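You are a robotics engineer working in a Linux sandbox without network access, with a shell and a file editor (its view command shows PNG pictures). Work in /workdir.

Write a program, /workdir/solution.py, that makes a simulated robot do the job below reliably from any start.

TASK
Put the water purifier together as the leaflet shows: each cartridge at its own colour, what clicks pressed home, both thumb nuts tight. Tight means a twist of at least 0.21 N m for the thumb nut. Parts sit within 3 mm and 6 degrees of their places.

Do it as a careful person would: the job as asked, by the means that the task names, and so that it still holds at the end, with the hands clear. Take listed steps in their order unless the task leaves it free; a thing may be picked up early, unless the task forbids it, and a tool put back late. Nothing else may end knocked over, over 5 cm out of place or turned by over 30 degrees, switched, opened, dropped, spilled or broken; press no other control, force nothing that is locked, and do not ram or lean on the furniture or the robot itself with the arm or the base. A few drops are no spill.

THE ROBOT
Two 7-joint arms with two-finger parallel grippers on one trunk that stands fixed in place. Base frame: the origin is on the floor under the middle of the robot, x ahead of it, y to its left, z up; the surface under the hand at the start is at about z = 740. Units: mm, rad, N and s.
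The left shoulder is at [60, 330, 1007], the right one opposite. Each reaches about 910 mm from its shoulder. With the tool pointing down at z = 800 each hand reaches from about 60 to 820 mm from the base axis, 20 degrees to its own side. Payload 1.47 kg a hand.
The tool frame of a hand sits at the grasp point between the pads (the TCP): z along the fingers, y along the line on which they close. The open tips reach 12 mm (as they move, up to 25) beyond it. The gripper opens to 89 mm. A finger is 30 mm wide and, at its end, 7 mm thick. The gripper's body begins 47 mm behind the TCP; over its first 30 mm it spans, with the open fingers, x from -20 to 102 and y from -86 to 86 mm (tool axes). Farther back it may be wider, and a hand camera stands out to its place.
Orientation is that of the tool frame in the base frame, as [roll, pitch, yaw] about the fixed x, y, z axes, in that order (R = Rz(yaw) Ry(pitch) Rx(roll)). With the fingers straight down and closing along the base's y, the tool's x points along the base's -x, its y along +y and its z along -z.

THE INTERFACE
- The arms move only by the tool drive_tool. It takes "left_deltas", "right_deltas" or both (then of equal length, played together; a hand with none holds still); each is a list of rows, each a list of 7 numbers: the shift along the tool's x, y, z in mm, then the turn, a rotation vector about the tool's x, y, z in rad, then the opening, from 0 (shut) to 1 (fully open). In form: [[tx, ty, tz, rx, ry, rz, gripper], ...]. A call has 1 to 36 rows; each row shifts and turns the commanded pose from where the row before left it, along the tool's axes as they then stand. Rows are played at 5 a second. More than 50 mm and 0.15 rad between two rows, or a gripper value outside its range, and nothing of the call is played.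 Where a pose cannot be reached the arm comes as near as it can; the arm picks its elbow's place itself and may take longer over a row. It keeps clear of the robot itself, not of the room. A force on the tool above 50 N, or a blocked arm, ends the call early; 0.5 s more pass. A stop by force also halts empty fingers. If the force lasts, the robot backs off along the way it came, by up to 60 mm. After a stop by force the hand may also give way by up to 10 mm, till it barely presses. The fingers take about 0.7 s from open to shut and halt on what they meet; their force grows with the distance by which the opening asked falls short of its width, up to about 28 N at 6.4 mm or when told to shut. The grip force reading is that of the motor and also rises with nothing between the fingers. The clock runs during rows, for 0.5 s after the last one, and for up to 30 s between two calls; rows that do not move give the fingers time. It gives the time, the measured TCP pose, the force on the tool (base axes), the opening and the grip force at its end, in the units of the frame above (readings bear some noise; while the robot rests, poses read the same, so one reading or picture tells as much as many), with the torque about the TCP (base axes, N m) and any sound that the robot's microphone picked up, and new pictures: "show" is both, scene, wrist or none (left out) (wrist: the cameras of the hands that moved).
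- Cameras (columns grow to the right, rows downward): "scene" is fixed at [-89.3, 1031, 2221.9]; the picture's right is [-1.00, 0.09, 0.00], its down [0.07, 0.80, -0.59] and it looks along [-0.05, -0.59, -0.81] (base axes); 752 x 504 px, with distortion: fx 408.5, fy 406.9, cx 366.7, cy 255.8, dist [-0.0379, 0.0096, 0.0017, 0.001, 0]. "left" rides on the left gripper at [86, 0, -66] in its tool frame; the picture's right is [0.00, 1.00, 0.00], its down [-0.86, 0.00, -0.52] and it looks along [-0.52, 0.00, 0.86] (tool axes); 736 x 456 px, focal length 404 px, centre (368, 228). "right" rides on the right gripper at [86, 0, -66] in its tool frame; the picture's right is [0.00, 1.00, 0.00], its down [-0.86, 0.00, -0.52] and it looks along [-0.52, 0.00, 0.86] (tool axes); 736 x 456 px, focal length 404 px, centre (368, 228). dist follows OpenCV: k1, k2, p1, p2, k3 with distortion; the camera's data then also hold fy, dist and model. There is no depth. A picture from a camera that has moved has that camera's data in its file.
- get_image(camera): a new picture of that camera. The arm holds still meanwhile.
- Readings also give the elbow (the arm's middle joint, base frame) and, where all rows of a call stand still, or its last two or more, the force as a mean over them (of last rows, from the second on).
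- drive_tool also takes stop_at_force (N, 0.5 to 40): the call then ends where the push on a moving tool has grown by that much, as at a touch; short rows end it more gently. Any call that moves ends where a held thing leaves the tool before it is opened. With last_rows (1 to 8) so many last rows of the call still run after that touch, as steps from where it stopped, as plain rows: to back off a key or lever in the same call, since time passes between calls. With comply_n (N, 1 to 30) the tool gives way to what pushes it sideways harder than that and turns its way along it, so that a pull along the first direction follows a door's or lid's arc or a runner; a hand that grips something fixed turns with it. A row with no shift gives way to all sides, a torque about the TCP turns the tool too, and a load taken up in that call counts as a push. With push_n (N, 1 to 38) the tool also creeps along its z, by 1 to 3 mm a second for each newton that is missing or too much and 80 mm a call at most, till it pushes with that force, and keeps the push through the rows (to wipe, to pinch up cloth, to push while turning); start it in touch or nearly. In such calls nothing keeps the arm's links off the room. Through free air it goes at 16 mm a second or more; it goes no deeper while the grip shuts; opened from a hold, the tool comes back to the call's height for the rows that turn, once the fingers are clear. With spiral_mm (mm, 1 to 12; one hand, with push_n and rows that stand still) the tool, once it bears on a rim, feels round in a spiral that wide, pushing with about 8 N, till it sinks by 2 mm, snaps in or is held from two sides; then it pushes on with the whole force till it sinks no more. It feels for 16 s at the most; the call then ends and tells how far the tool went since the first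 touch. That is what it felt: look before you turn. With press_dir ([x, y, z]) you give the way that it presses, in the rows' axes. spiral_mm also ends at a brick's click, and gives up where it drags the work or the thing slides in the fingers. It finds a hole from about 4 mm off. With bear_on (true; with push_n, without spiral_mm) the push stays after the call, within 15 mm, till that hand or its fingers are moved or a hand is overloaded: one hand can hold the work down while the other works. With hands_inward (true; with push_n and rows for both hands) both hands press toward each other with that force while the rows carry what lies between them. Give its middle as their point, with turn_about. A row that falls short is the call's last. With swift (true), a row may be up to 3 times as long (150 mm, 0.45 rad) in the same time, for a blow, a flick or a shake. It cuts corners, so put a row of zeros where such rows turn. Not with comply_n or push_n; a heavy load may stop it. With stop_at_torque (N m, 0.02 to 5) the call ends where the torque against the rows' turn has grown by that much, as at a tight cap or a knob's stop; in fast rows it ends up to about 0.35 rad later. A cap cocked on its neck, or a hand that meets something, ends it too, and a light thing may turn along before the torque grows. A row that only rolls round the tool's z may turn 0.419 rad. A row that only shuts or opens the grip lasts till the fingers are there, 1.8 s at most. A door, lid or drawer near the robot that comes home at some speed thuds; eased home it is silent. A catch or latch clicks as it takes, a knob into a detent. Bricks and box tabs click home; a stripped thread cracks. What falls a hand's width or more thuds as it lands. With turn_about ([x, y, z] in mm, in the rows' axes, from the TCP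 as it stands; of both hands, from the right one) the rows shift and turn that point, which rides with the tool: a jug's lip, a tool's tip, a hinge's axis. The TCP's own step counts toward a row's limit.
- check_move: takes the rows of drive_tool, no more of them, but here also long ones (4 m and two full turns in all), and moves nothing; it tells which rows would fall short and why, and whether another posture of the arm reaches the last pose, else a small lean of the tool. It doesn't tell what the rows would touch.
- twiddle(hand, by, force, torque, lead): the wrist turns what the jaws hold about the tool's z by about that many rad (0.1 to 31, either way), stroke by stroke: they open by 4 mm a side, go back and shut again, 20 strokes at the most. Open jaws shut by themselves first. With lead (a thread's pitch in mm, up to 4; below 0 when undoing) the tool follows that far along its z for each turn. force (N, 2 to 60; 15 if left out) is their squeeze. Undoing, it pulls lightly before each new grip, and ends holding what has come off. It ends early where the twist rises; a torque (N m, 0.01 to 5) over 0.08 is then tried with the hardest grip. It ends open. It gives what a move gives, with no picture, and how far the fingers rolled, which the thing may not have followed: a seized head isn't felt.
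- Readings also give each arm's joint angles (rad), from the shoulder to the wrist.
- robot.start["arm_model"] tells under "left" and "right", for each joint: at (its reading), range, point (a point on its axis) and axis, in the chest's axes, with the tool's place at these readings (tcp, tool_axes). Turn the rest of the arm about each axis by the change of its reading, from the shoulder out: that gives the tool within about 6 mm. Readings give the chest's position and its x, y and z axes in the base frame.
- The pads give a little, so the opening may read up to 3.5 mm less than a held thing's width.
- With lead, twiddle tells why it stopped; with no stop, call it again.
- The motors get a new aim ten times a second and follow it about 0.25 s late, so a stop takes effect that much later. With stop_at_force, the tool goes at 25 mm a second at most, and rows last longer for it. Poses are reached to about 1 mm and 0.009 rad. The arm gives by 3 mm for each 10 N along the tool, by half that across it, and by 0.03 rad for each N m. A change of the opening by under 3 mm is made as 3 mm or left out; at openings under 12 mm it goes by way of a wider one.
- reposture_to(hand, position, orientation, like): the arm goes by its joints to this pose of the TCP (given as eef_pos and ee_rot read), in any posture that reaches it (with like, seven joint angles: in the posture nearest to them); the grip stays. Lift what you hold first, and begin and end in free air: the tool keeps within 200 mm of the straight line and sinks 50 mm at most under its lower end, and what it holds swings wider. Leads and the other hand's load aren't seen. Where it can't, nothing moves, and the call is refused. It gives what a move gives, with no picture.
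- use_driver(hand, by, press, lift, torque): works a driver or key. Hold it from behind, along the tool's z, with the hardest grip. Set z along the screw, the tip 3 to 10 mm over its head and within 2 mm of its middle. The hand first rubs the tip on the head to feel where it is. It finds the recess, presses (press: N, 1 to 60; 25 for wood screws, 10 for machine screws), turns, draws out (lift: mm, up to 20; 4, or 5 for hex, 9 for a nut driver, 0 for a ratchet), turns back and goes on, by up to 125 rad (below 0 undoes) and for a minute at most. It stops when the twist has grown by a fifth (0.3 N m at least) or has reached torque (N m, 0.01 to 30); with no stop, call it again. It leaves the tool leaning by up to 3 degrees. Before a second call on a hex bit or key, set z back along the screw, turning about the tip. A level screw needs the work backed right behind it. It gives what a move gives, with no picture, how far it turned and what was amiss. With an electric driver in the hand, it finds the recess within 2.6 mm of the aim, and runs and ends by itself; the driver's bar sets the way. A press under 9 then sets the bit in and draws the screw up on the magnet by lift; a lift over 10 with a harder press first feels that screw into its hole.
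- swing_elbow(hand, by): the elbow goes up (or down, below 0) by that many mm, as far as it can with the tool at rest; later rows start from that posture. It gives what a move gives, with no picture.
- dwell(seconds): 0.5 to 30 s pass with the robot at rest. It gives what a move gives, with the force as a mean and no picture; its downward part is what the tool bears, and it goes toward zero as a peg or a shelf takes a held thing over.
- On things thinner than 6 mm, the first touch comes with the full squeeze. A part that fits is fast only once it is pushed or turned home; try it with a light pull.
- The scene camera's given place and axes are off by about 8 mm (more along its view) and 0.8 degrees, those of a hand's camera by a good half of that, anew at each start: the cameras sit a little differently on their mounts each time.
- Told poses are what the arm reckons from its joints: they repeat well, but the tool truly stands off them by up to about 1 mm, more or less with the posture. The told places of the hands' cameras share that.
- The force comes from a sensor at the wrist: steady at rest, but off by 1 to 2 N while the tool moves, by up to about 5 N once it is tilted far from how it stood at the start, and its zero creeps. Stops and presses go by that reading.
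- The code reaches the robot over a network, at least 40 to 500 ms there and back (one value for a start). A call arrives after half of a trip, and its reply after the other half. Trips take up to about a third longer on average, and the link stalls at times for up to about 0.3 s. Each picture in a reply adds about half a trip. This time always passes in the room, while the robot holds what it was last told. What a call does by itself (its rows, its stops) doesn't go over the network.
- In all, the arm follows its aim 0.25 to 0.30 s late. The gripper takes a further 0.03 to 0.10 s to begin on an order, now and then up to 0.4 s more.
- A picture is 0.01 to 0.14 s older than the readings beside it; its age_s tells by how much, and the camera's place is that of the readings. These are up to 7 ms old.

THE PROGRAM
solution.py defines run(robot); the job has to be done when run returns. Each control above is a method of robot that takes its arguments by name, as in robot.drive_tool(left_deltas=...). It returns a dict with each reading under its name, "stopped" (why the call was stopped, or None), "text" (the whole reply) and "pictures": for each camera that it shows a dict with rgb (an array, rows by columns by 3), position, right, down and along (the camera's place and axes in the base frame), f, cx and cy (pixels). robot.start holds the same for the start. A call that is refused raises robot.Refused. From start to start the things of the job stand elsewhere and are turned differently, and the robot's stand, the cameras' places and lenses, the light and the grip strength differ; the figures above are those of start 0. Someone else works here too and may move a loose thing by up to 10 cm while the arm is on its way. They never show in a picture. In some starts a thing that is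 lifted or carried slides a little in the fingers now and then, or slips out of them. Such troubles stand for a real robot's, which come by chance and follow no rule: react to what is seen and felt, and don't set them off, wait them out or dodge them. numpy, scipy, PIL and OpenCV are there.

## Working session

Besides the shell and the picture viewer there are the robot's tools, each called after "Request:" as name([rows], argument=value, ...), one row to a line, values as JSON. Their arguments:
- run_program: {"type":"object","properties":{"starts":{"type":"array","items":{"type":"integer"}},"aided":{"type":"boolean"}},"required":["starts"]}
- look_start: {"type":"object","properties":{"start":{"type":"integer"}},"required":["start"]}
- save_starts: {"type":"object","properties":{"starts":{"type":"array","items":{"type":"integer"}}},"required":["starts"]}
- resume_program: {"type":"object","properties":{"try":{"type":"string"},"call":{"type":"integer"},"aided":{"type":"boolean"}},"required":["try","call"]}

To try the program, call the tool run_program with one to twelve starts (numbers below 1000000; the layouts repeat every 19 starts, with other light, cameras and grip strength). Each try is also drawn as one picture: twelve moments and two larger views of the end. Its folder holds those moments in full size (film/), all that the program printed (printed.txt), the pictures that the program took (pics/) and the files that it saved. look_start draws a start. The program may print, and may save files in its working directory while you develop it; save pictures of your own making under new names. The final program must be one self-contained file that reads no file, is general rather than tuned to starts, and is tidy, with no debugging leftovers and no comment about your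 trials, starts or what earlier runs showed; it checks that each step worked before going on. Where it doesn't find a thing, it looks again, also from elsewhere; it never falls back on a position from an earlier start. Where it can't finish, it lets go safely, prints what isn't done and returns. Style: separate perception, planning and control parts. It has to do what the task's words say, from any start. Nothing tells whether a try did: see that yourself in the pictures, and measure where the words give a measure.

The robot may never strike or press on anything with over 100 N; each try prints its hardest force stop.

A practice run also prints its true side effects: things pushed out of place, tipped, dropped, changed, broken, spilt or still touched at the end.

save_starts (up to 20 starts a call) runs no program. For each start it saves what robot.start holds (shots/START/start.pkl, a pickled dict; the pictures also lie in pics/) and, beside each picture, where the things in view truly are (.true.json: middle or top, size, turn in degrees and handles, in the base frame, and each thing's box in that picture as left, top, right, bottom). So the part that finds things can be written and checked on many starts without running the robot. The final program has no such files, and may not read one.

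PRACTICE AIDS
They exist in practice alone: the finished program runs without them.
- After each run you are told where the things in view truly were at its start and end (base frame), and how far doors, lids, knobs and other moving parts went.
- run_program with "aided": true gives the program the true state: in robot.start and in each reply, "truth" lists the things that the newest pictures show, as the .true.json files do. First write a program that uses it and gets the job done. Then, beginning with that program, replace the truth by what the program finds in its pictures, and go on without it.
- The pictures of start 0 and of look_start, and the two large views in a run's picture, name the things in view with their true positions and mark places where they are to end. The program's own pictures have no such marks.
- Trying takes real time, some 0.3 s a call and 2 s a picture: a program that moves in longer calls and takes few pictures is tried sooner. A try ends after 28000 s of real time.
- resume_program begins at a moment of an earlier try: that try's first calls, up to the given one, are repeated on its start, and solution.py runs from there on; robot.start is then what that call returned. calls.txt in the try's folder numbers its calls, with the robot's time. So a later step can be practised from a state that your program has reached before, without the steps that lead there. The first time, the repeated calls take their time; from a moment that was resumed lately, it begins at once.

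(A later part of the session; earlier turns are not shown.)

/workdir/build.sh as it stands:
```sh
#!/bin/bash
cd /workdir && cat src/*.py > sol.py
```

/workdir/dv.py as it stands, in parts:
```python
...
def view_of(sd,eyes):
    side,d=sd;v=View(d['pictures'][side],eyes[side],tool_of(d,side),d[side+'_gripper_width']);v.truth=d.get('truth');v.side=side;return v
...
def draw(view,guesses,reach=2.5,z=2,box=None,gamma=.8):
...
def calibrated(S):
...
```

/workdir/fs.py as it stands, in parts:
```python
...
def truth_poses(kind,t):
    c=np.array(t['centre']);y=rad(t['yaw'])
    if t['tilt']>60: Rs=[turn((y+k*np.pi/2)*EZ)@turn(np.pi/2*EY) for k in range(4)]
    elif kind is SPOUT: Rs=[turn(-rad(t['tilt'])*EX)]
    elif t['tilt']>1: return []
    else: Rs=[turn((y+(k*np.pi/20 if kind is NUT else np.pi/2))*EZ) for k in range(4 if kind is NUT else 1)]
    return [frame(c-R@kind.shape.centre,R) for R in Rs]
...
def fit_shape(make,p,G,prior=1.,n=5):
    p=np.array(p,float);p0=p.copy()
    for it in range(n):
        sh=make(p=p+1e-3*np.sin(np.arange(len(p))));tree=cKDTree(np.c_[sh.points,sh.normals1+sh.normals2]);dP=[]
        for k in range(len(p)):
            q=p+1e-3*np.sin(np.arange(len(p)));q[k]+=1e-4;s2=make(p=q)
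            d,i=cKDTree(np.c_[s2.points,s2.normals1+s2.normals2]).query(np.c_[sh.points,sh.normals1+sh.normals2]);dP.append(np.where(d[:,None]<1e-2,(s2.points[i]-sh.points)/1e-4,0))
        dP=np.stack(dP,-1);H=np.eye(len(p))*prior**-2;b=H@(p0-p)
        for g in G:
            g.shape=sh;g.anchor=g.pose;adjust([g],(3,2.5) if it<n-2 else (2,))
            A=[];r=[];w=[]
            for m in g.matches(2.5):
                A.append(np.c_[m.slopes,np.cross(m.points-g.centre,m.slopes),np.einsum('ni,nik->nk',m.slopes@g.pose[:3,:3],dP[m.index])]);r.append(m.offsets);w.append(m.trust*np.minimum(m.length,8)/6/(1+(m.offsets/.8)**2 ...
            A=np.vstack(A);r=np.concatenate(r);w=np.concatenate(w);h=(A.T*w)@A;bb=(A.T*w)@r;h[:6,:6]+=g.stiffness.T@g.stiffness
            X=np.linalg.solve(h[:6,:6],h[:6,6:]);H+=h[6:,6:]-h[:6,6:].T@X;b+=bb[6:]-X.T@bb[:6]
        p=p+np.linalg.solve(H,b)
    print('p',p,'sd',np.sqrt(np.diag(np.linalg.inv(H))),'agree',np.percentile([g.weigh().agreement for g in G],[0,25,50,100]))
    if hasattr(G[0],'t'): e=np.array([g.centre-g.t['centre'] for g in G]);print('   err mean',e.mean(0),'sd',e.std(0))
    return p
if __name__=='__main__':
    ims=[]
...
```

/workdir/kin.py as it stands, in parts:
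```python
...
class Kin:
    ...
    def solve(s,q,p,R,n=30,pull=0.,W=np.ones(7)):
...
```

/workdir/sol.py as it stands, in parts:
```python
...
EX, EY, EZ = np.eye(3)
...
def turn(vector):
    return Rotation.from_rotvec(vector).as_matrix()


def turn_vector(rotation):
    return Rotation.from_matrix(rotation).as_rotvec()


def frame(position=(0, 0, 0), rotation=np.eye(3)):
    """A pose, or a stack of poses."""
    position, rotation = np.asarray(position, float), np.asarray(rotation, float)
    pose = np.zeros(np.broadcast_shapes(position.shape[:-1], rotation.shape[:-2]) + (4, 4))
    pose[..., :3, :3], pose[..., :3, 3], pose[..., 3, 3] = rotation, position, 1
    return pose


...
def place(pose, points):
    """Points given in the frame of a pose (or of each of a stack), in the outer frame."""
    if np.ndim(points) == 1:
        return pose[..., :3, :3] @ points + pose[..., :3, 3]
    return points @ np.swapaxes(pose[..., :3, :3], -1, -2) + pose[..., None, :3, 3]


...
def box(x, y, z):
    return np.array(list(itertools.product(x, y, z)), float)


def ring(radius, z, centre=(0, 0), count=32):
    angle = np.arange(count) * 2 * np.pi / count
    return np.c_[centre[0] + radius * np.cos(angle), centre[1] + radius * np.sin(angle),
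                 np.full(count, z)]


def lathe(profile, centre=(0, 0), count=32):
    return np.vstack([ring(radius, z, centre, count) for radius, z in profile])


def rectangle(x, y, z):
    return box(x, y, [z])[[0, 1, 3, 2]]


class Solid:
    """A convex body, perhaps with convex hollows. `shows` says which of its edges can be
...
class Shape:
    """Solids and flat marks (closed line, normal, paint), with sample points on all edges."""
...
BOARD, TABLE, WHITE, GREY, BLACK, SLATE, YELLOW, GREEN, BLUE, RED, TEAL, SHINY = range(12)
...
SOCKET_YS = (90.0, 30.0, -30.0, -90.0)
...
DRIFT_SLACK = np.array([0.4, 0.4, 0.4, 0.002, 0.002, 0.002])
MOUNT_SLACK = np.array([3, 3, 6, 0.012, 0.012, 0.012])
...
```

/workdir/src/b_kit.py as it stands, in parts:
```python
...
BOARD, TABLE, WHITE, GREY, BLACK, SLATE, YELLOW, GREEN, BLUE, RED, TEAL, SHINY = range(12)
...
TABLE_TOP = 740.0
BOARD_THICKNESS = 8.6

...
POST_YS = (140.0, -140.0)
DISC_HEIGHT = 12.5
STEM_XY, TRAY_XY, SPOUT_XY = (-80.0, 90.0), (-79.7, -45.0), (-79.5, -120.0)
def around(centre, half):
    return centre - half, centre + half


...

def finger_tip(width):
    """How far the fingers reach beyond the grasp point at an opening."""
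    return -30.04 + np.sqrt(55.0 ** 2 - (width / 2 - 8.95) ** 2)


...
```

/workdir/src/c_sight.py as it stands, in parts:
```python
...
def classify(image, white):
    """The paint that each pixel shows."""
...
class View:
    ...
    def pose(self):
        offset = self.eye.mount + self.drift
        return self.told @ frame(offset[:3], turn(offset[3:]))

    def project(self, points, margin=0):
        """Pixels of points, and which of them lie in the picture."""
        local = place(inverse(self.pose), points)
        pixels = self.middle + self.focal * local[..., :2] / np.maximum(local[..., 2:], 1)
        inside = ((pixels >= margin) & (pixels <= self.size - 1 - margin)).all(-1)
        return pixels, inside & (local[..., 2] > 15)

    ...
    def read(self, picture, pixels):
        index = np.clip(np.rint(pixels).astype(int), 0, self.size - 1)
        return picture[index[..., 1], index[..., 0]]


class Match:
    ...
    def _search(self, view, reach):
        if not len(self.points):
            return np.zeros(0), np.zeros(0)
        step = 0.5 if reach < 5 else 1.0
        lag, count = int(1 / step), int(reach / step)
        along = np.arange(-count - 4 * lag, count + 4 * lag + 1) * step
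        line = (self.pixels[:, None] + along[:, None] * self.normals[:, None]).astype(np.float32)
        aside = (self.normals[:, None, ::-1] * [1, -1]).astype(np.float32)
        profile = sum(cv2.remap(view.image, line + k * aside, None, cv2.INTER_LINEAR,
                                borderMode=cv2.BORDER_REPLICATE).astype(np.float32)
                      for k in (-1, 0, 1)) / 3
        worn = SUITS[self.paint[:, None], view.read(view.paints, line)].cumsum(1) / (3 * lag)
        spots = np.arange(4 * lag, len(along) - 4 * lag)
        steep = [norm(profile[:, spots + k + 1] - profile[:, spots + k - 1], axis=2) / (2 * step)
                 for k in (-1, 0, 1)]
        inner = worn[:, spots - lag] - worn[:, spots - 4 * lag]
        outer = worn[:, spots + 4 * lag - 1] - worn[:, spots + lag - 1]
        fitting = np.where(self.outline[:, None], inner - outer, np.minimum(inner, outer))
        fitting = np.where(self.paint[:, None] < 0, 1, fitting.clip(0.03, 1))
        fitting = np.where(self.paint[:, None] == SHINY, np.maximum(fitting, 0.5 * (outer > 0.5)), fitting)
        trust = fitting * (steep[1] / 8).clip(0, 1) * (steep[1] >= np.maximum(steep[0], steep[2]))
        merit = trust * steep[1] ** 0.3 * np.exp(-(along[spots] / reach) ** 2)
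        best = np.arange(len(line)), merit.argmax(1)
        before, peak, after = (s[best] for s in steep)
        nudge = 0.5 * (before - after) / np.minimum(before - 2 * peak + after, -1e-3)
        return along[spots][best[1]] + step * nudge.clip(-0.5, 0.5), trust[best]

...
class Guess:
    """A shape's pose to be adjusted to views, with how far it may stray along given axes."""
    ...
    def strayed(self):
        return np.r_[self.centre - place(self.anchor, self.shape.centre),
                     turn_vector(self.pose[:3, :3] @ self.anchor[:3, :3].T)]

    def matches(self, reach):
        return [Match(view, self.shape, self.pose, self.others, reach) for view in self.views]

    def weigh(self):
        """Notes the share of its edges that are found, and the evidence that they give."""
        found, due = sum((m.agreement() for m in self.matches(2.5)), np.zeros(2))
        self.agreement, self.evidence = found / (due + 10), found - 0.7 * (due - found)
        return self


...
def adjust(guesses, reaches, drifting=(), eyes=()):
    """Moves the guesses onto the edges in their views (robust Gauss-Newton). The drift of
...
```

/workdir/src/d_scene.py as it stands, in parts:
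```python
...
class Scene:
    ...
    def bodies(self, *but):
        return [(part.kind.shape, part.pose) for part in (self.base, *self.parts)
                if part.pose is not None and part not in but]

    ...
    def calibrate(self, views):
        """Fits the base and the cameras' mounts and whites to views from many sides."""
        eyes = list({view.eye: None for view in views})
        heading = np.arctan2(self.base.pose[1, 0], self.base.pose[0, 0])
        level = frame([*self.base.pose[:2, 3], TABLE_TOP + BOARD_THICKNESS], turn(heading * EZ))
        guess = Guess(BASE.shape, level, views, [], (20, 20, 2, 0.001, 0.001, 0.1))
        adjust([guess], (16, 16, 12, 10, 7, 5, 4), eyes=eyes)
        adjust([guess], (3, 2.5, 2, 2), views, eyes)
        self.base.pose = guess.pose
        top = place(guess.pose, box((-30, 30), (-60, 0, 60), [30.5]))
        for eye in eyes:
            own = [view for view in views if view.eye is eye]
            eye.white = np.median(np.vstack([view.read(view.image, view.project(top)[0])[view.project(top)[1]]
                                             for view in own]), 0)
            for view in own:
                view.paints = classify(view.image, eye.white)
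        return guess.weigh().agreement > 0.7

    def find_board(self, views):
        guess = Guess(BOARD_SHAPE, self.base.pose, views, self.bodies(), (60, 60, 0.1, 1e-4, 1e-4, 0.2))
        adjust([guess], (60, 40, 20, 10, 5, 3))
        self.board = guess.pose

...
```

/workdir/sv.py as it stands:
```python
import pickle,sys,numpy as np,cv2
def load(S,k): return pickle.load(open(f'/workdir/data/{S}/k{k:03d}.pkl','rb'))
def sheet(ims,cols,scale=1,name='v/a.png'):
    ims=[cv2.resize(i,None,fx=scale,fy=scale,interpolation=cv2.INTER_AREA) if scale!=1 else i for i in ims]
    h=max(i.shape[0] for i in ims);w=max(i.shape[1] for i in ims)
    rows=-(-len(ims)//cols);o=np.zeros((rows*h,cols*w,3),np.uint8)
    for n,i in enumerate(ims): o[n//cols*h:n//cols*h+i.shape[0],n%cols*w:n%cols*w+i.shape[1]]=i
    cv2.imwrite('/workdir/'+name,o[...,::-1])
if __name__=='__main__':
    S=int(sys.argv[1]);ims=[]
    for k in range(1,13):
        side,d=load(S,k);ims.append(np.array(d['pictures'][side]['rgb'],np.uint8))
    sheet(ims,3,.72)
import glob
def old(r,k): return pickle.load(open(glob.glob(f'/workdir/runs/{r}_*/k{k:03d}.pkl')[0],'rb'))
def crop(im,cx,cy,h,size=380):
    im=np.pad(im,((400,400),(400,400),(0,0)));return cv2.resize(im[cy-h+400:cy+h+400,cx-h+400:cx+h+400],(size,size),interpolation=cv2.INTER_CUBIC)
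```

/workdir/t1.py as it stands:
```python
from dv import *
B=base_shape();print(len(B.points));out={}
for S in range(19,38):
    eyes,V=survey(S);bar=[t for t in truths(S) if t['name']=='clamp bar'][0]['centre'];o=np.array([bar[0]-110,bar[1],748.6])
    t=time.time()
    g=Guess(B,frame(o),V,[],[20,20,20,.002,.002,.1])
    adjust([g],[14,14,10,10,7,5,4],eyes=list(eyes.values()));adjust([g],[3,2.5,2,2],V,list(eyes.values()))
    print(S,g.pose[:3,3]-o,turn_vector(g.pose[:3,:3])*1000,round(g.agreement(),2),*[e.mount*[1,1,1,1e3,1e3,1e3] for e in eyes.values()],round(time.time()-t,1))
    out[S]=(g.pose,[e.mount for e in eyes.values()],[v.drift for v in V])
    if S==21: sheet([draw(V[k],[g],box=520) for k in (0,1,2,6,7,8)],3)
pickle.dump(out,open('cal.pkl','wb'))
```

View /workdir/v/a.png

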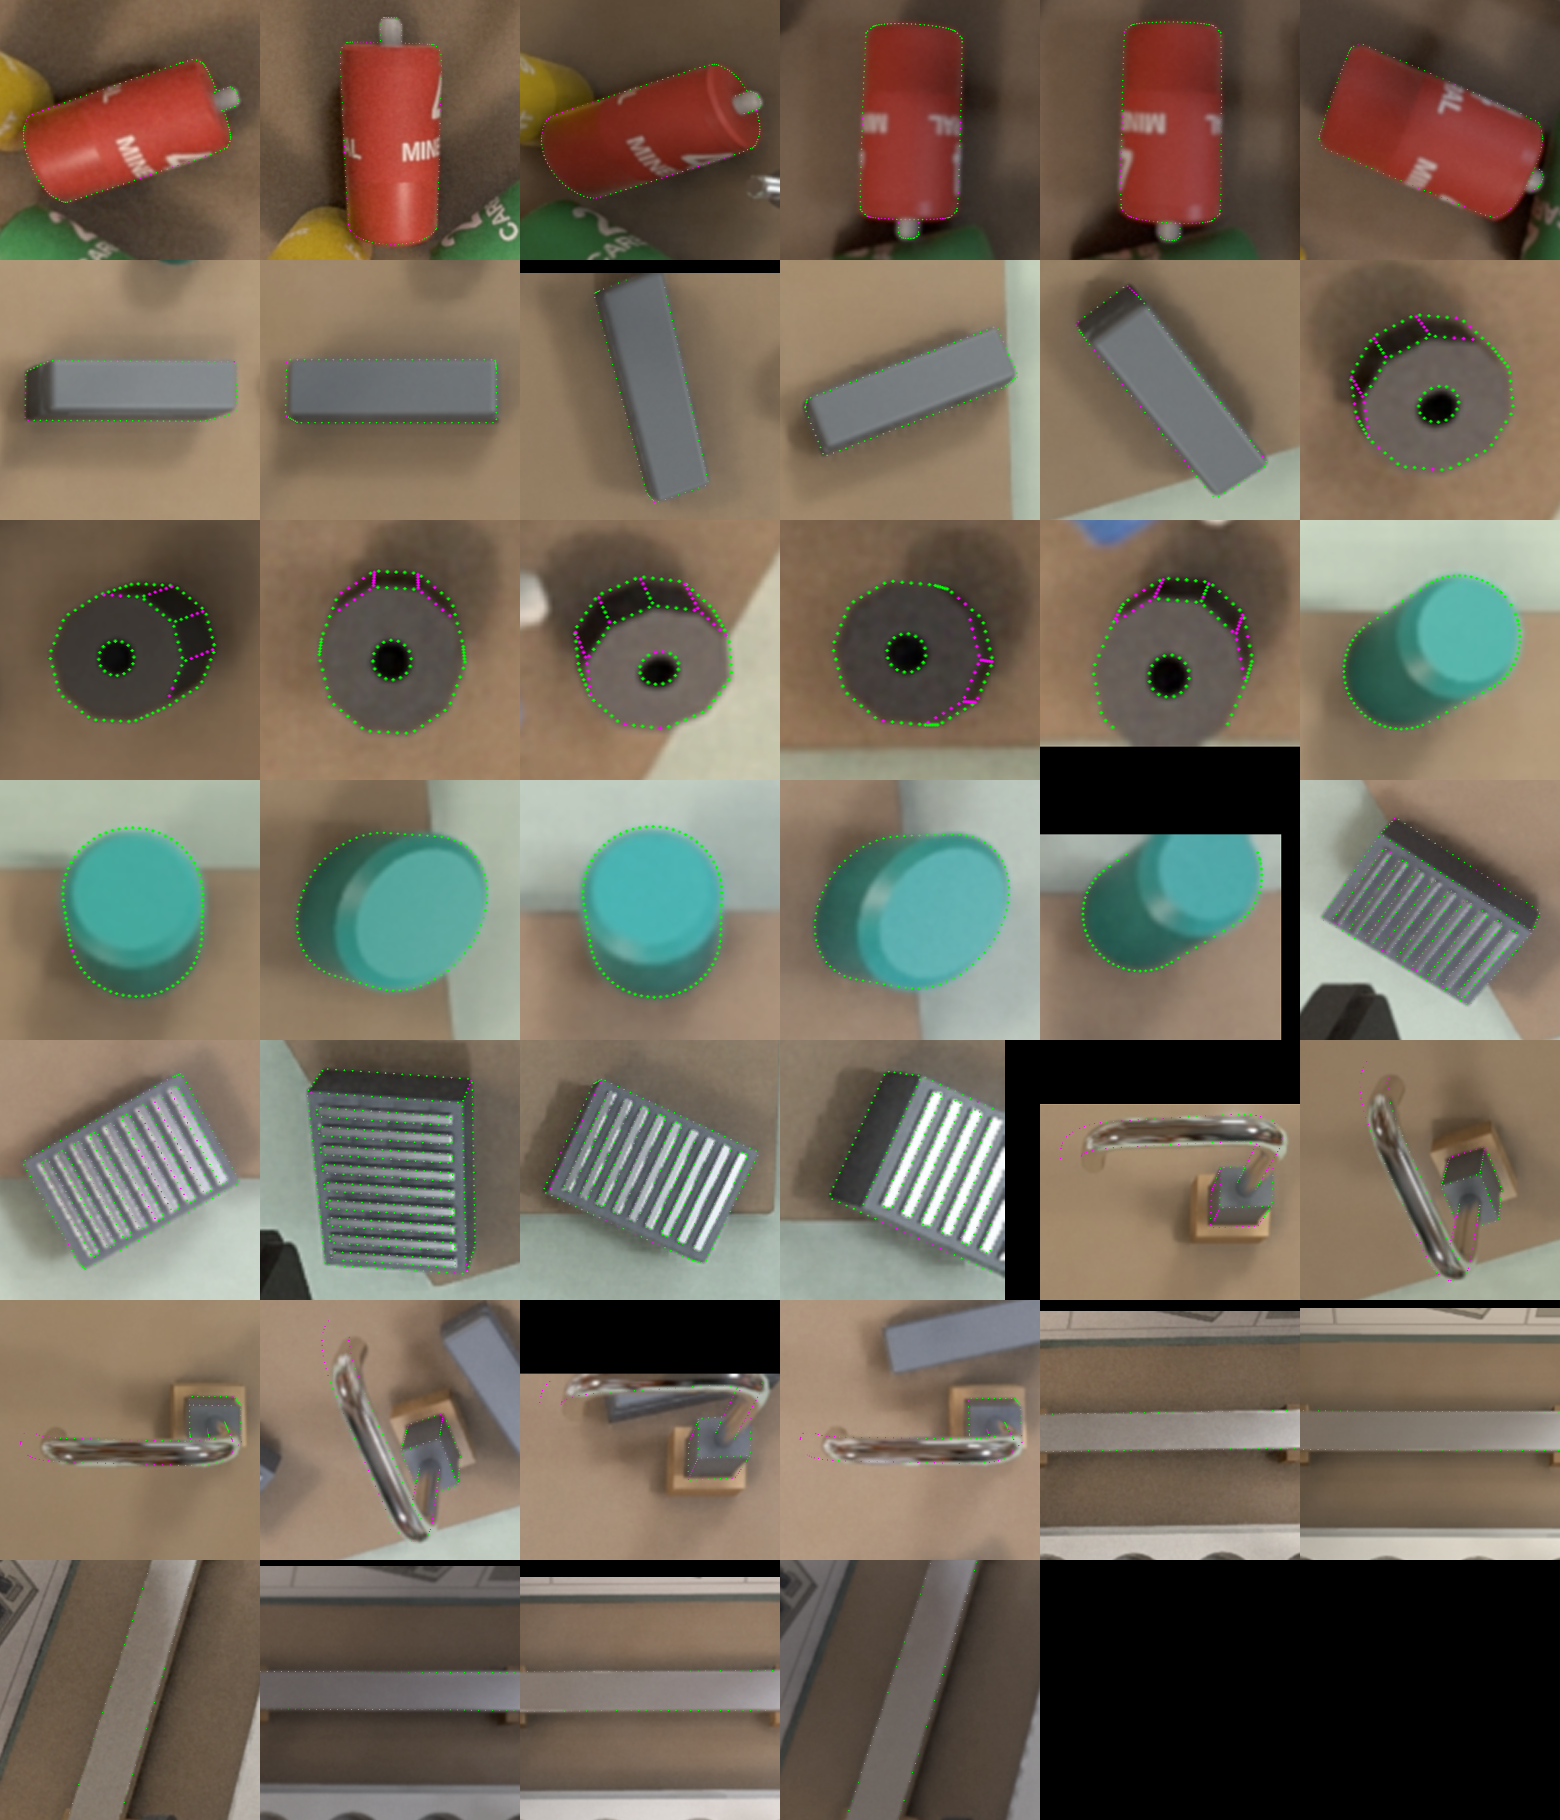

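```bash
cd /workdir && cat > fb.py <<'E'
from dv import *
from scipy.spatial import cKDTree
N='bx by bz rim disc dz tx ty tix tiy tw tz sx sy six siy sw sz kx ky kr kz pr py ps sr st lw l0 l1 px0 px1 pyy pz stemr stemz'.split()
P0=[36,124,30.5,23.5,11.8,12.5,-79.7,-45,27.5,38.6,3.2,20,-79.5,-120,9.5,12.6,5.3,27,-80,90,19,16.7,8,140,123.5,4,148,18,13,28,-118,42,155,12,4,29.5]
def make(p):
    d=type('D',(),dict(zip(N,p)));marks=[]
    def walled(xy,inner,w,top):
        marks.append((rectangle(around(xy[0],inner[0]),around(xy[1],inner[1]),top),EZ))
        return Solid(box(around(xy[0],inner[0]+w),around(xy[1],inner[1]+w),(12,top)),hollows=[box(around(xy[0],inner[0]),around(xy[1],inner[1]),(10,top+5))])
    K=(d.kx,d.ky)
    solids=[Solid(np.vstack([box((d.px0,d.px1),around(0,d.pyy),(2,d.pz-2)),box((d.px0+2,d.px1-2),around(0,d.pyy-2),(0,d.pz))]),WHITE,'outline'),
      Solid(box(around(0,d.bx),around(0,d.by),(12,d.bz)),hollows=[lathe([(23.5,10),(23.5,36)],(0,y),16) for y in SOCKET_YS]),
      walled((d.tx,d.ty),(d.tix,d.tiy),d.tw,d.tz),walled((d.sx,d.sy),(d.six,d.siy),d.sw,d.sz),
      Solid(lathe([(d.kr,12),(d.kr,d.kz)],K),SLATE,'outline'),Solid(lathe([(d.stemr,16.7),(d.stemr,d.stemz)],K,16),shows='outline')]
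    for y in(d.py,-d.py):
        solids+=[Solid(lathe([(d.pr,12),(d.pr,d.ps)],(0,y),24),shows='flanks'),Solid(lathe([(d.sr,d.ps),(d.sr,d.st)],(0,y),16),shows='outline')]
        marks.append((ring(d.pr,d.ps,(0,y),16),EZ))
    for y in SOCKET_YS: marks+=[(ring(d.rim,d.bz,(0,y)),EZ),(ring(d.disc,d.dz,(0,y),24),EZ),(box([-d.bx],around(y,d.lw),(d.l0,d.l1))[[0,1,3,2]],-EX)]
    return Shape(solids,marks,5.)
if __name__=='__main__':
    D=[calibrated(S) for S in range(19,38,2)];D=[(list(e.values()),V,Guess(None,frame(T[:3,3]),V,[],(20,20,2,.001,.001,.1))) for e,V,T in D]
    p=np.array(P0,float);p0=p.copy()
    for it in range(5):
        j=1e-3*np.sin(np.arange(len(p)));sh=make(p+j);key=lambda s:np.c_[s.points,s.normals1+s.normals2];dP=[]
        for k in range(len(p)):
            q=p+j;q[k]+=1e-4;s2=make(q);d,i=cKDTree(key(s2)).query(key(sh));dP.append(np.where(d[:,None]<1e-2,(s2.points[i]-sh.points)/1e-4,0))
        dP=np.stack(dP,-1);H=np.eye(len(p))/4;H[5,5]=100;b=H@(p0-p)
        for E,V,g in D:
            g.shape=sh;adjust([g],(3,2),V,E);n=6*15;h=np.zeros((n+len(p),)*2);bb=np.zeros(n+len(p))
            for k,(v,m) in enumerate(zip(V,g.matches(3.5 if it<2 else 2.5))):
                A=np.zeros((len(m.points),len(bb)));c=v.pose;A[:,:6]=np.c_[m.slopes,np.cross(m.points-g.centre,m.slopes)]
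                J=-np.c_[m.slopes@c[:3,:3],np.cross(m.points-c[:3,3],m.slopes)@c[:3,:3]];A[:,6+6*k:12+6*k]=J;e=13+E.index(v.eye);A[:,6*e:6*e+6]=J
                A[:,n:]=np.einsum('ni,nik->nk',m.slopes@g.pose[:3,:3],dP[m.index]);w=m.trust*np.minimum(m.length,8)/6/(1+(m.offsets/.8)**2)
                h+=(A.T*w)@A;bb+=(A.T*w)@m.offsets
            sl=np.r_[20,20,2,.001,.001,.1,np.tile(DRIFT_SLACK,12),np.tile(MOUNT_SLACK,2)];h[:n,:n]+=np.diag(sl**-2.);bb[:n]-=np.r_[g.strayed(),*[v.drift for v in V],*[e.mount for e in E]]/sl**2
            X=np.linalg.solve(h[:n,:n],h[:n,n:]);H+=h[n:,n:]-h[:n,n:].T@X;b+=bb[n:]-X.T@bb[:n]
        p+=np.linalg.solve(H,b)
    print({k:round(float(v),2) for k,v in zip(N,p)});print(np.sqrt(np.diag(np.linalg.inv(H))))
    for E,V,g in D: print(g.pose[:3,3],turn_vector(g.pose[:3,:3])*1000,round(g.weigh().agreement,2),np.std([v.drift for v in V],0)*[1,1,1,1e3,1e3,1e3])
    E,V,g=D[0];sheet([draw(V[k],[g],box=780) for k in (2,8)],2)
E
export OMP_NUM_THREADS=1; time python fb.py
```

```text
{'bx': 35.89, 'by': 123.9, 'bz': 29.99, 'rim': 23.6, 'disc': 11.86, 'dz': 12.21, 'tx': -79.96, 'ty': -45.01, 'tix': 27.63, 'tiy': 38.61, 'tw': 3.23, 'tz': 18.83, 'sx': -79.96, 'sy': -120.0, 'six': 9.5, 'siy': 12.56, 'sw': 5.34, 'sz': 25.95, 'kx': -80.0, 'ky': 90.08, 'kr': 17.98, 'kz': 18.05, 'pr': 8.02, 'py': 139.97, 'ps': 122.73, 'sr': 3.9, 'st': 146.48, 'lw': 17.85, 'l0': 13.71, 'l1': 29.58, 'px0': -117.58, 'px1': 44.59, 'pyy': 154.48, 'pz': 12.0, 'stemr': 3.71, 'stemz': 27.12}
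[0.01 0.02 0.09 0.01 0.01 0.09 0.02 0.02 0.02 0.02 0.02 0.1  0.03 0.03 0.02 0.03 0.03 0.1  0.04 0.04 0.04 0.15 0.01 0.03 0.11 0.02 0.12 0.14 0.18 0.17 0.03 0.02 0.04 0.12 0.07 0.25]
[644.69 -85.92 748.75] [-0.54 -0.25 -2.5 ] 0.96 [0.14 0.13 0.13 0.85 0.61 0.34]
[645.15 -85.79 748.25] [-0.46  0.13 -0.76] 0.94 [0.14 0.11 0.16 0.91 0.69 0.22]
[694.16 -35.97 747.77] [-0.69  0.7  -2.52] 0.97 [0.15 0.11 0.15 0.79 0.84 0.26]
[645.22  64.23 748.68] [-0.93 -0.57  0.3 ] 0.95 [0.14 0.14 0.14 1.16 0.98 0.39]
[694.76  15.36 749.11] [ 0.4  -0.44 -0.7 ] 0.95 [0.09 0.05 0.1  0.41 0.36 0.33]
[644.64  14.65 749.53] [-0.6   0.23 -0.26] 0.97 [0.12 0.09 0.1  0.6  0.97 0.4 ]
[644.59  14.56 747.77] [-0.65  0.4   0.68] 0.96 [0.21 0.13 0.19 1.2  1.43 0.47]
[695.43  14.75 749.48] [-0.81 -0.73  0.05] 0.95 [0.07 0.11 0.12 0.7  0.89 0.37]
[644.99  14.77 749.18] [-0.48  0.02 -0.9 ] 0.95 [0.11 0.09 0.09 0.52 0.27 0.47]
[644.58  14.69 747.72] [ 0.25  0.36 -1.86] 0.96 [0.18 0.14 0.07 0.72 0.66 0.44]
real	0m23.470s
user	0m23.246s
sys	0m0.239s
```

View /workdir/v/a.png

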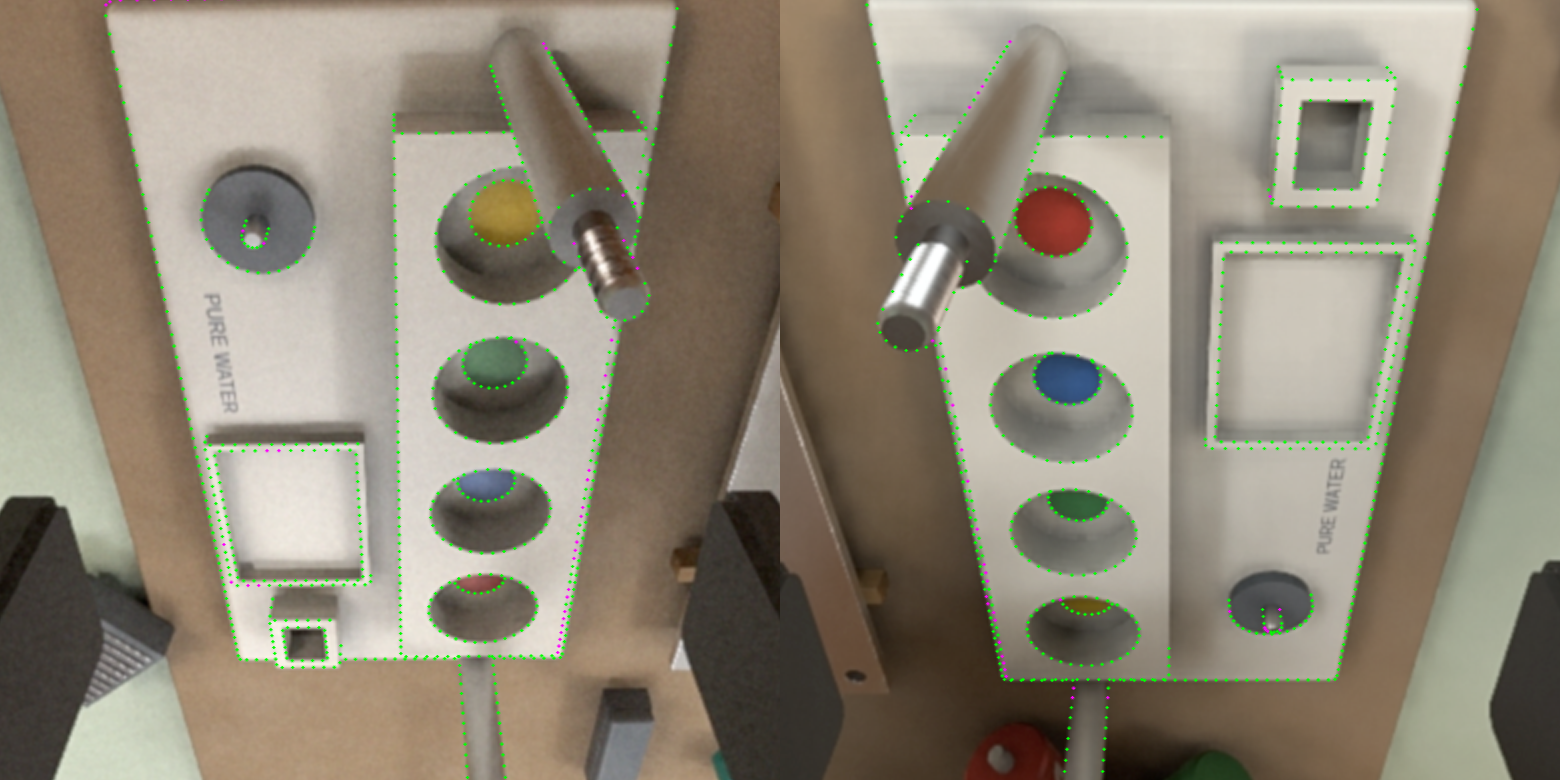

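```bash
cd /workdir && python - <<'E'
s=open('src/b_kit.py').read()
a=s.index('BOARD_THICKNESS = 8.6');b=s.index('def finger_tip')
s=s[:a]+'''BOARD_THICKNESS = 9.0

SOCKET_YS = (90.0, 30.0, -30.0, -90.0)
LINK_YS = (60.0, -60.0)
POST_YS = (140.0, -140.0)
STEM_XY, TRAY_XY, SPOUT_XY = (-80.0, 90.0), (-80.0, -45.0), (-80.0, -120.0)
PLATE_TOP, BLOCK_TOP, POST_TOP, STUD_TOP = 12.0, 30.0, 122.5, 147.0


def around(centre, half):
    return centre - half, centre + half


def rounded_box(x, y, z, edge):
    """A box with its upper edges taken off."""
    inset = np.array([edge, -edge])
    return np.vstack([box(x, y, (z[0], z[1] - edge)), box(x + inset, y + inset, [z[1]])])


def base_shape():
    sockets = [lathe([(23.6, 10), (23.6, 36)], (0, y), 16) for y in SOCKET_YS]
    solids = [Solid(rounded_box((-117.6, 44.6), (-154.5, 154.5), (2, PLATE_TOP), 2), WHITE, "outline"),
              Solid(box((-36, 36), (-124, 124), (PLATE_TOP, BLOCK_TOP)), hollows=sockets),
              Solid(lathe([(18, PLATE_TOP), (18, 18)], STEM_XY), SLATE, "outline"),
              Solid(lathe([(3.8, 18), (3.8, 27.5)], STEM_XY, 16), shows="none")]
    marks = []
    for (x, y), (dx, dy), wall, top in ((TRAY_XY, (27.6, 38.6), 3.2, 19), (SPOUT_XY, (9.5, 12.6), 5.3, 26)):
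        solids.append(Solid(box(around(x, dx + wall), around(y, dy + wall), (PLATE_TOP, top)),
                            hollows=[box(around(x, dx), around(y, dy), (10, top + 5))]))
        marks.append((rectangle(around(x, dx), around(y, dy), top), EZ))
    for y in POST_YS:
        solids += [Solid(lathe([(8, PLATE_TOP), (8, POST_TOP)], (0, y), 16), shows="flanks"),
                   Solid(lathe([(3.9, POST_TOP), (3.9, STUD_TOP - 0.4)], (0, y), 16), shows="outline")]
    for y in SOCKET_YS:
        marks += [(ring(23.6, BLOCK_TOP, (0, y)), EZ), (ring(11.9, PLATE_TOP + 0.2, (0, y), 24), EZ),
                  (box([-36], around(y, 18), (13.7, 29))[[0, 1, 3, 2]], -EX)]
    return Shape(solids, marks, spacing=5.0)


def cartridge_shape(paint, p=(23, 23.3, 90, 2.5, 5, 101)):
    return Shape([Solid(lathe([(p[0] - p[3], 0), (p[0], p[3]), (p[1], 28), (p[1], p[2] - 10), (p[0], p[2] - p[3]),
                               (p[0] - p[3], p[2])]), paint, "outline"),
                  Solid(lathe([(p[4], p[2]), (p[4], p[5] - 1.5), (p[4] - 1.5, p[5])], count=16), WHITE, "outline")])


def link_shape(p=(12, 43, 20, 1.5)):
    return Shape([Solid(rounded_box(around(0, p[0]), around(0, p[1]), (0, p[2]), p[3]), SLATE, "outline")])


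def bar_shape(p=(13.1, 153.9, 4.7)):
    faces = ((0, -EZ), (6, EZ))
    return Shape([Solid(box(around(0, p[0]), around(0, p[1]), (0, 6)), SHINY, "none")],
                 [(rectangle(around(0, p[0]), around(0, p[1]), z), up) for z, up in faces]
                 + [(ring(p[2], z, (0, y), 16), up) for y in POST_YS for z, up in faces], spacing=5.0)


def nut_shape(p=(15, 4, 15, 9, 4)):
    return Shape([Solid(lathe([(p[0], p[1]), (p[0], p[2])], count=10), BLACK, "outline"),
                  Solid(lathe([(p[3], 0), (p[3], p[1])], count=20), BLACK, "outline")],
                 [(ring(p[4], p[2], count=16), EZ), (ring(p[4], 0, count=16), -EZ)], spacing=2.0)


def knob_shape(p=(15.8, 22, 2.5)):
    return Shape([Solid(lathe([(p[0], 0), (p[0], p[1] - p[2]), (p[0] - p[2], p[1])]), TEAL, "outline")])


def grid_shape(p=(26.4, 37.4, 18, 20.5, 7.72, 1.85, 22.7)):
    ribs = [(rectangle(around(0, p[6]), around(p[4] * k, p[5]), p[3]), EZ) for k in range(-4, 5)]
    return Shape([Solid(box(around(0, p[0]), around(0, p[1]), (0, p[2])), SLATE)], ribs)


def spout_shape(p=(9, 12, 32, 5, 101, 70, 15, 76)):
    radius, top, reach, bend, nozzle = p[3:]
    arc = np.linspace(0, np.pi / 2, 5)
    line = ([(0, p[2], 0)]
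            + [(bend - bend * np.cos(a), top - bend + bend * np.sin(a), a) for a in arc]
            + [(reach - bend + bend * np.sin(a), top - bend + bend * np.cos(a), a + np.pi / 2) for a in arc]
            + [(reach, nozzle, np.pi)])
    rings = [place(frame((0, y, z), turn(-a * EX)), ring(radius, 0, count=16)) for y, z, a in line]
    return Shape([Solid(box(around(0, p[0]), around(0, p[1]), (0, p[2])), SLATE)]
                 + [Solid(np.vstack(pair), SHINY, "flanks") for pair in zip(rings, rings[1:])])


'''+s[b:]
open('src/b_kit.py','w').write(s)
s=open('src/c_sight.py').read()
s=s.replace('''        fitting = np.where(self.paint[:, None] < 0, 1, fitting.clip(0.03, 1))
        fitting = np.where(self.paint[:, None] == SHINY, np.maximum(fitting, 0.5 * (outer > 0.5)), fitting)
''','''        least = np.select([self.paint < 0, self.paint == SHINY], [1.0, 0.6], 0.03)
        fitting = fitting.clip(least[:, None], 1)
''')
open('src/c_sight.py','w').write(s)
s=open('src/d_scene.py').read()
s=s.replace('DISC_HEIGHT','PLATE_TOP').replace('[30.5]','[BLOCK_TOP]').replace('(20, 20, 2, 0.001, 0.001, 0.1)','(20, 20, 0.5, 0.0005, 0.0005, 0.1)').replace("self.bodies(), (60, 60, 0.1, 1e-4","self.bodies(), (60, 60, 0.01, 1e-4")
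open('src/d_scene.py','w').write(s)
s=open('t1.py').read()
s=s.replace('748.6','749').replace('[20,20,20,.002,.002,.1]','[20,20,.5,.0005,.0005,.1]').replace("    t=time.time()\n","    t=time.time();V=calibrated(S)[1];eyes={v.side:v.eye for v in V}\n").replace("    if S==21","    if S==0").replace("*[e.mount*[1,1,1,1e3,1e3,1e3] for e in eyes.values()],","")
open('t1.py','w').write(s)
E
./build.sh; export OMP_NUM_THREADS=1; python t1.py | head -8; python fs.py spout link nut knob cart; cp v/a.png v/b.png
cat >> dv.py <<'E'
PAL=np.array([(150,90,40),(150,220,150),(255,255,255),(140,140,140),(0,0,0),(120,0,200),(240,220,0),(0,130,0),(0,0,255),(255,0,0),(0,220,220),(255,0,255)],np.uint8)
E
python - <<'E'
from dv import *
ims=[]
for S in (21,26,33):
    eyes,V,T=calibrated(S);ims+=[PAL[V[k].paints] for k in (3,5,9)]
sheet(ims,3,.7)
E
```

```text
2534
red cartridge 10 (23, 23.3, 90, 2.5, 5, 101)
p [ 22.98  23.39  90.23   2.81   4.87 100.83] sd [0.07 0.04 0.15 0.17 0.1  0.18] agree [0.65 0.77 0.78 0.92]
   err mean [-0.18 -0.11 -0.32] sd [0.36 0.36 0.93]
link 19 (12, 43, 20, 1.5)
p [11.51 42.36 19.18  0.54] sd [0.04 0.06 0.78 0.82] agree [0.76 0.81 0.85 0.95]
   err mean [-0.91 -0.33 -0.88] sd [0.78 0.7  1.63]
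thumb nut 16 (15, 4, 15, 9, 4)
p [14.87  3.64 14.84  9.36  3.99] sd [0.05 0.66 0.65 1.15 0.06] agree [0.62 0.84 0.91 0.97]
   err mean [-0.27 -0.37  0.62] sd [0.37 0.4  0.78]
knob 10 (15.8, 22, 2.5)
p [15.63 22.17  2.35] sd [0.06 2.05 2.06] agree [0.9  0.95 0.96 0.97]
   err mean [-0.75 -0.34 -0.01] sd [0.68 0.57 1.16]
spout 10 (9, 12, 32, 5, 101, 70, 15, 76)
p [ 8.85 11.47 30.97  4.36 93.02 68.96 15.12 76.  ] sd [0.06 0.07 0.51 0.02 0.52 0.26 0.44 3.  ] agree [0.79 0.8  0.8  0.83]
   err mean [-0.52 -0.67  2.66] sd [0.64 0.34 0.92]Traceback (most recent call last):
  File "/workdir/t1.py", line 8, in <module>
    print(S,g.pose[:3,3]-o,turn_vector(g.pose[:3,:3])*1000,round(g.agreement(),2),round(time.time()-t,1))
                                                                 ^^^^^^^^^^^
AttributeError: 'Guess' object has no attribute 'agreement'
```

View /workdir/v/a.png

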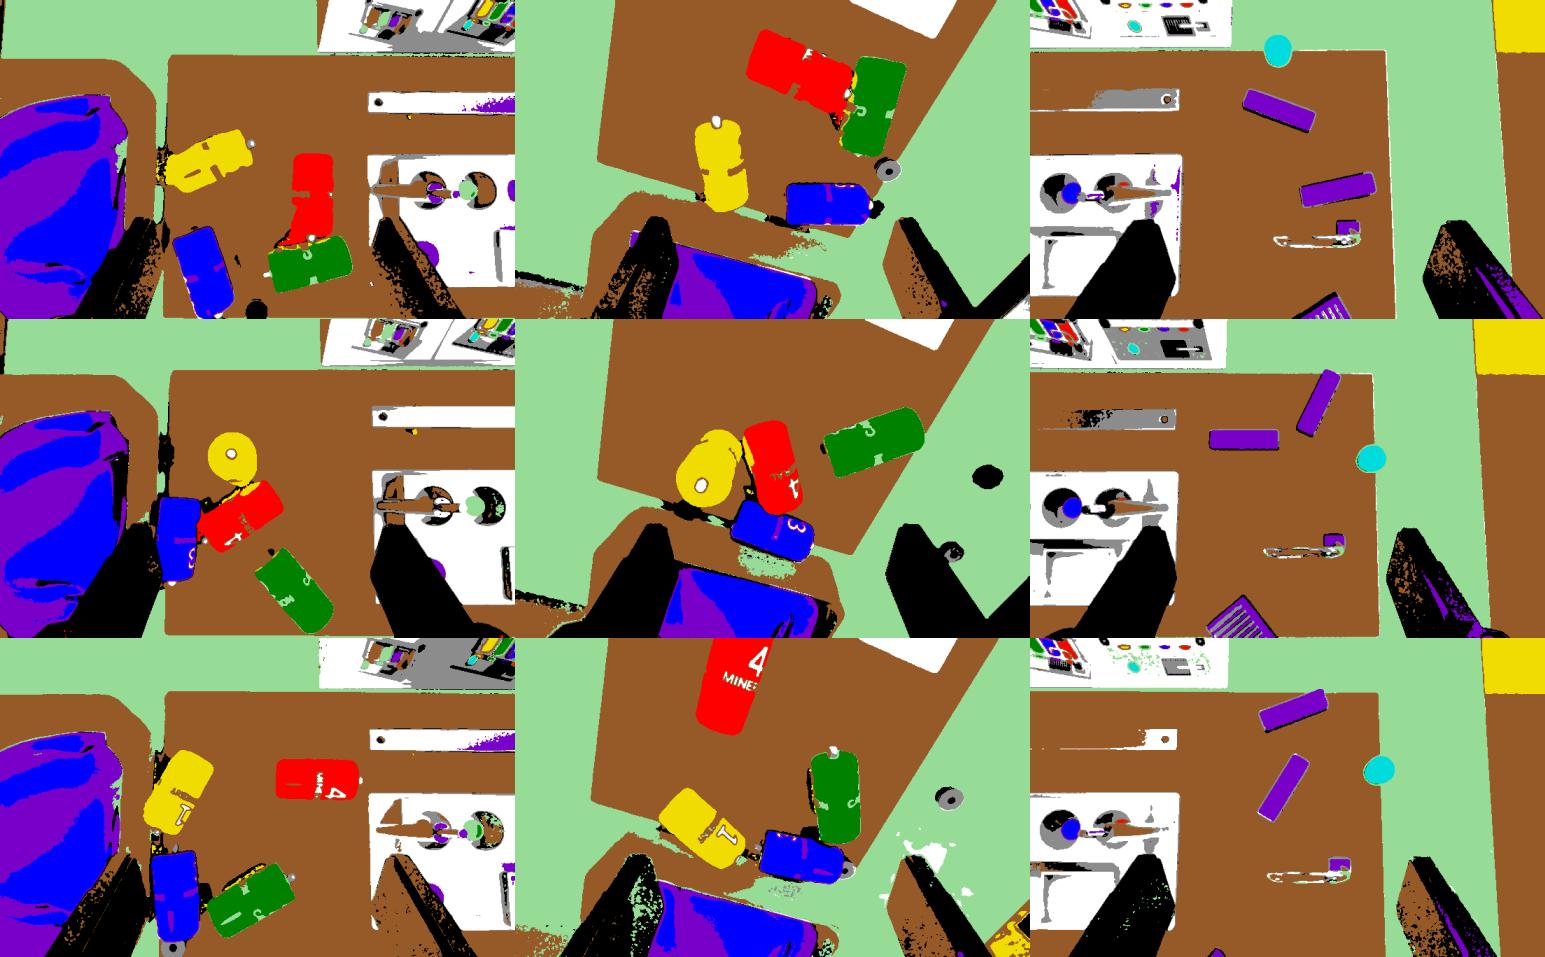

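```bash
cd /workdir && sed -i 's/g.agreement()/g.weigh().agreement/' t1.py && export OMP_NUM_THREADS=1 && python t1.py | head -4 && cat > c6.py <<'E'
"calibration of start 6 from the scripted runs"
from fs import *
import os
def all6():
    eyes={s:Eye() for s in SIDES};V={}
    for r in ('012','013','015','016','017','018'):
        for f in sorted(glob.glob(f'runs/{r}_*/k*.pkl')):
            side,d=pickle.load(open(f,'rb'))
            if side in d['pictures']: V[r,int(f[-7:-4])]=view_of((side,d),eyes)
    if os.path.exists('c6.pkl'):
        for s,(m,w) in pickle.load(open('c6.pkl','rb')).items(): eyes[s].mount,eyes[s].white=m,w
        for v in V.values(): v.paints=classify(v.image,v.eye.white)
    return eyes,V
T6=frame((645,65,749))
if __name__=='__main__':
    eyes,V=all6();U=[v for v in V.values() if v.project(place(T6,BASE.probes))[1].mean()>.25];print(len(U),[v.side[0] for v in U])
    g=Guess(BASE.shape,T6,U,[],(.5,.5,.5,.0005,.0005,.002));E=list(eyes.values())
    adjust([g],(25,25,20,16,16,12,10,7,5,4),eyes=E);adjust([g],(3,2.5,2,2),U,E);print(g.pose[:3,3],g.weigh().agreement,[e.mount*[1,1,1,1e3,1e3,1e3] for e in E])
    for s,e in eyes.items():
        P=place(T6,box((-110,-100,-60),(0,20,40,130),[12]));c=np.vstack([v.read(v.image,v.project(P)[0][v.project(P)[1]]) for v in U if v.side==s]);c=c[c.sum(1)>np.median(c.sum(1))];e.white=np.median(c,0)*1.03;print(e.white)
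    pickle.dump({s:(e.mount,e.white) for s,e in eyes.items()},open('c6.pkl','wb'))
E
python c6.py; cat > t4.py <<'E'
from c6 import *
eyes,V=all6();G=[]
def make(p):
    radius, top, reach, bend, nozzle,slant = p[3:]
    arc = np.linspace(0, np.pi / 2, 5)
    line = ([(0, p[2], 0)]+ [(bend - bend * np.cos(a), top - bend + bend * np.sin(a), a) for a in arc]
            + [(reach - bend + bend * np.sin(a), top - bend + bend * np.cos(a), a + np.pi / 2) for a in arc]+ [(reach+slant, nozzle, np.pi)])
    rings = [place(frame((0, y, z), turn(-a * EX)), ring(radius, 0, count=16)) for y, z, a in line]
    return Shape([Solid(box(around(0, p[0]), around(0, p[1]), (14, p[2])), SLATE)]+ [Solid(np.vstack(pair), SHINY, "flanks") for pair in zip(rings, rings[1:])],[(ring(radius,nozzle,(0,reach+slant),16),EZ)])
p=(9,12,40,4.7,101,70,15,76,0);sh=make(p)
for ks,slack in (([('017',k) for k in (15,16,17,18)]+[('018',1)],(3,3,3,.1,.1,.1)),([('018',7),('018',8)],(.5,.5,.2,.02,.02,.02))):
    vs=[V[k] for k in ks];t=[t for t in vs[0].truth if t['name']=='spout'][0];print(t)
    P=truth_poses(SPOUT,t)[0] if len(ks)>2 else T6@frame((-80,-120,12))
    g=Guess(sh,P,vs,[],slack);adjust([g],(10,8,6,4,3),vs);G.append(g)
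fit_shape(make,p,G,4,8)
for g in G: print(g.pose[:3,3],turn_vector(g.pose[:3,:3]))
sheet([draw(v,[g],z=3,box=400) for g in G for v in g.views],4)
E
python t4.py
```

```text
2534
19 [-0.33 -0.86 -0.21] [-0.26 -0.09 -2.78] 0.96 0.8
20 [0.06 0.25 0.13] [-0.02 -0.1   0.55] 0.96 0.8
21 [ 0.14 -0.74 -0.41] [-0.22  0.04 -0.85] 0.94 0.8
52 ['l', 'l', 'l', 'l', 'l', 'l', 'l', 'l', 'l', 'l', 'l', 'l', 'l', 'l', 'r', 'r', 'r', 'r', 'r', 'r', 'r', 'r', 'r', 'l', 'l', 'l', 'l', 'l', 'l', 'l', 'l', 'l', 'r', 'r', 'r', 'r', 'l', 'r', 'r', 'r', 'r', 'r', 'r', 'r', 'r', 'r', 'r', 'r', 'r', 'r', 'r', 'l']
[644.9   64.69 748.64] 0.7545851488674301 [array([-2.68,  1.59,  0.03, -4.92,  6.08, -2.97]), array([-3.31,  0.41, -4.21, -4.18, -6.88,  1.69])]
[175.1  173.04 165.83]
[154.5  158.62 156.56]
{'name': 'spout', 'centre': [605.0, -249.0, 800.0], 'size': [89.0, 18.0, 106.0], 'yaw': -90.0, 'tilt': 6, 'foot_top_z': [742.0, 857.0]}
{'name': 'spout', 'centre': [565.0, -22.0, 814.0], 'size': [89.0, 18.0, 106.0], 'yaw': -90.0, 'tilt': 0, 'foot_top_z': [761.0, 867.0]}
p [  9.01  11.74  41.     4.45 102.08  70.33  15.22  75.98  -0.05] sd [0.08 0.1  0.31 0.03 0.27 0.31 0.55 0.44 0.3 ] agree [0.81 0.81 0.81 0.82]
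[ 604.97 -286.72  748.89] [-0.1 -0.  -0. ]
[564.9  -55.02 760.47] [ 0.   -0.   -0.01]
```

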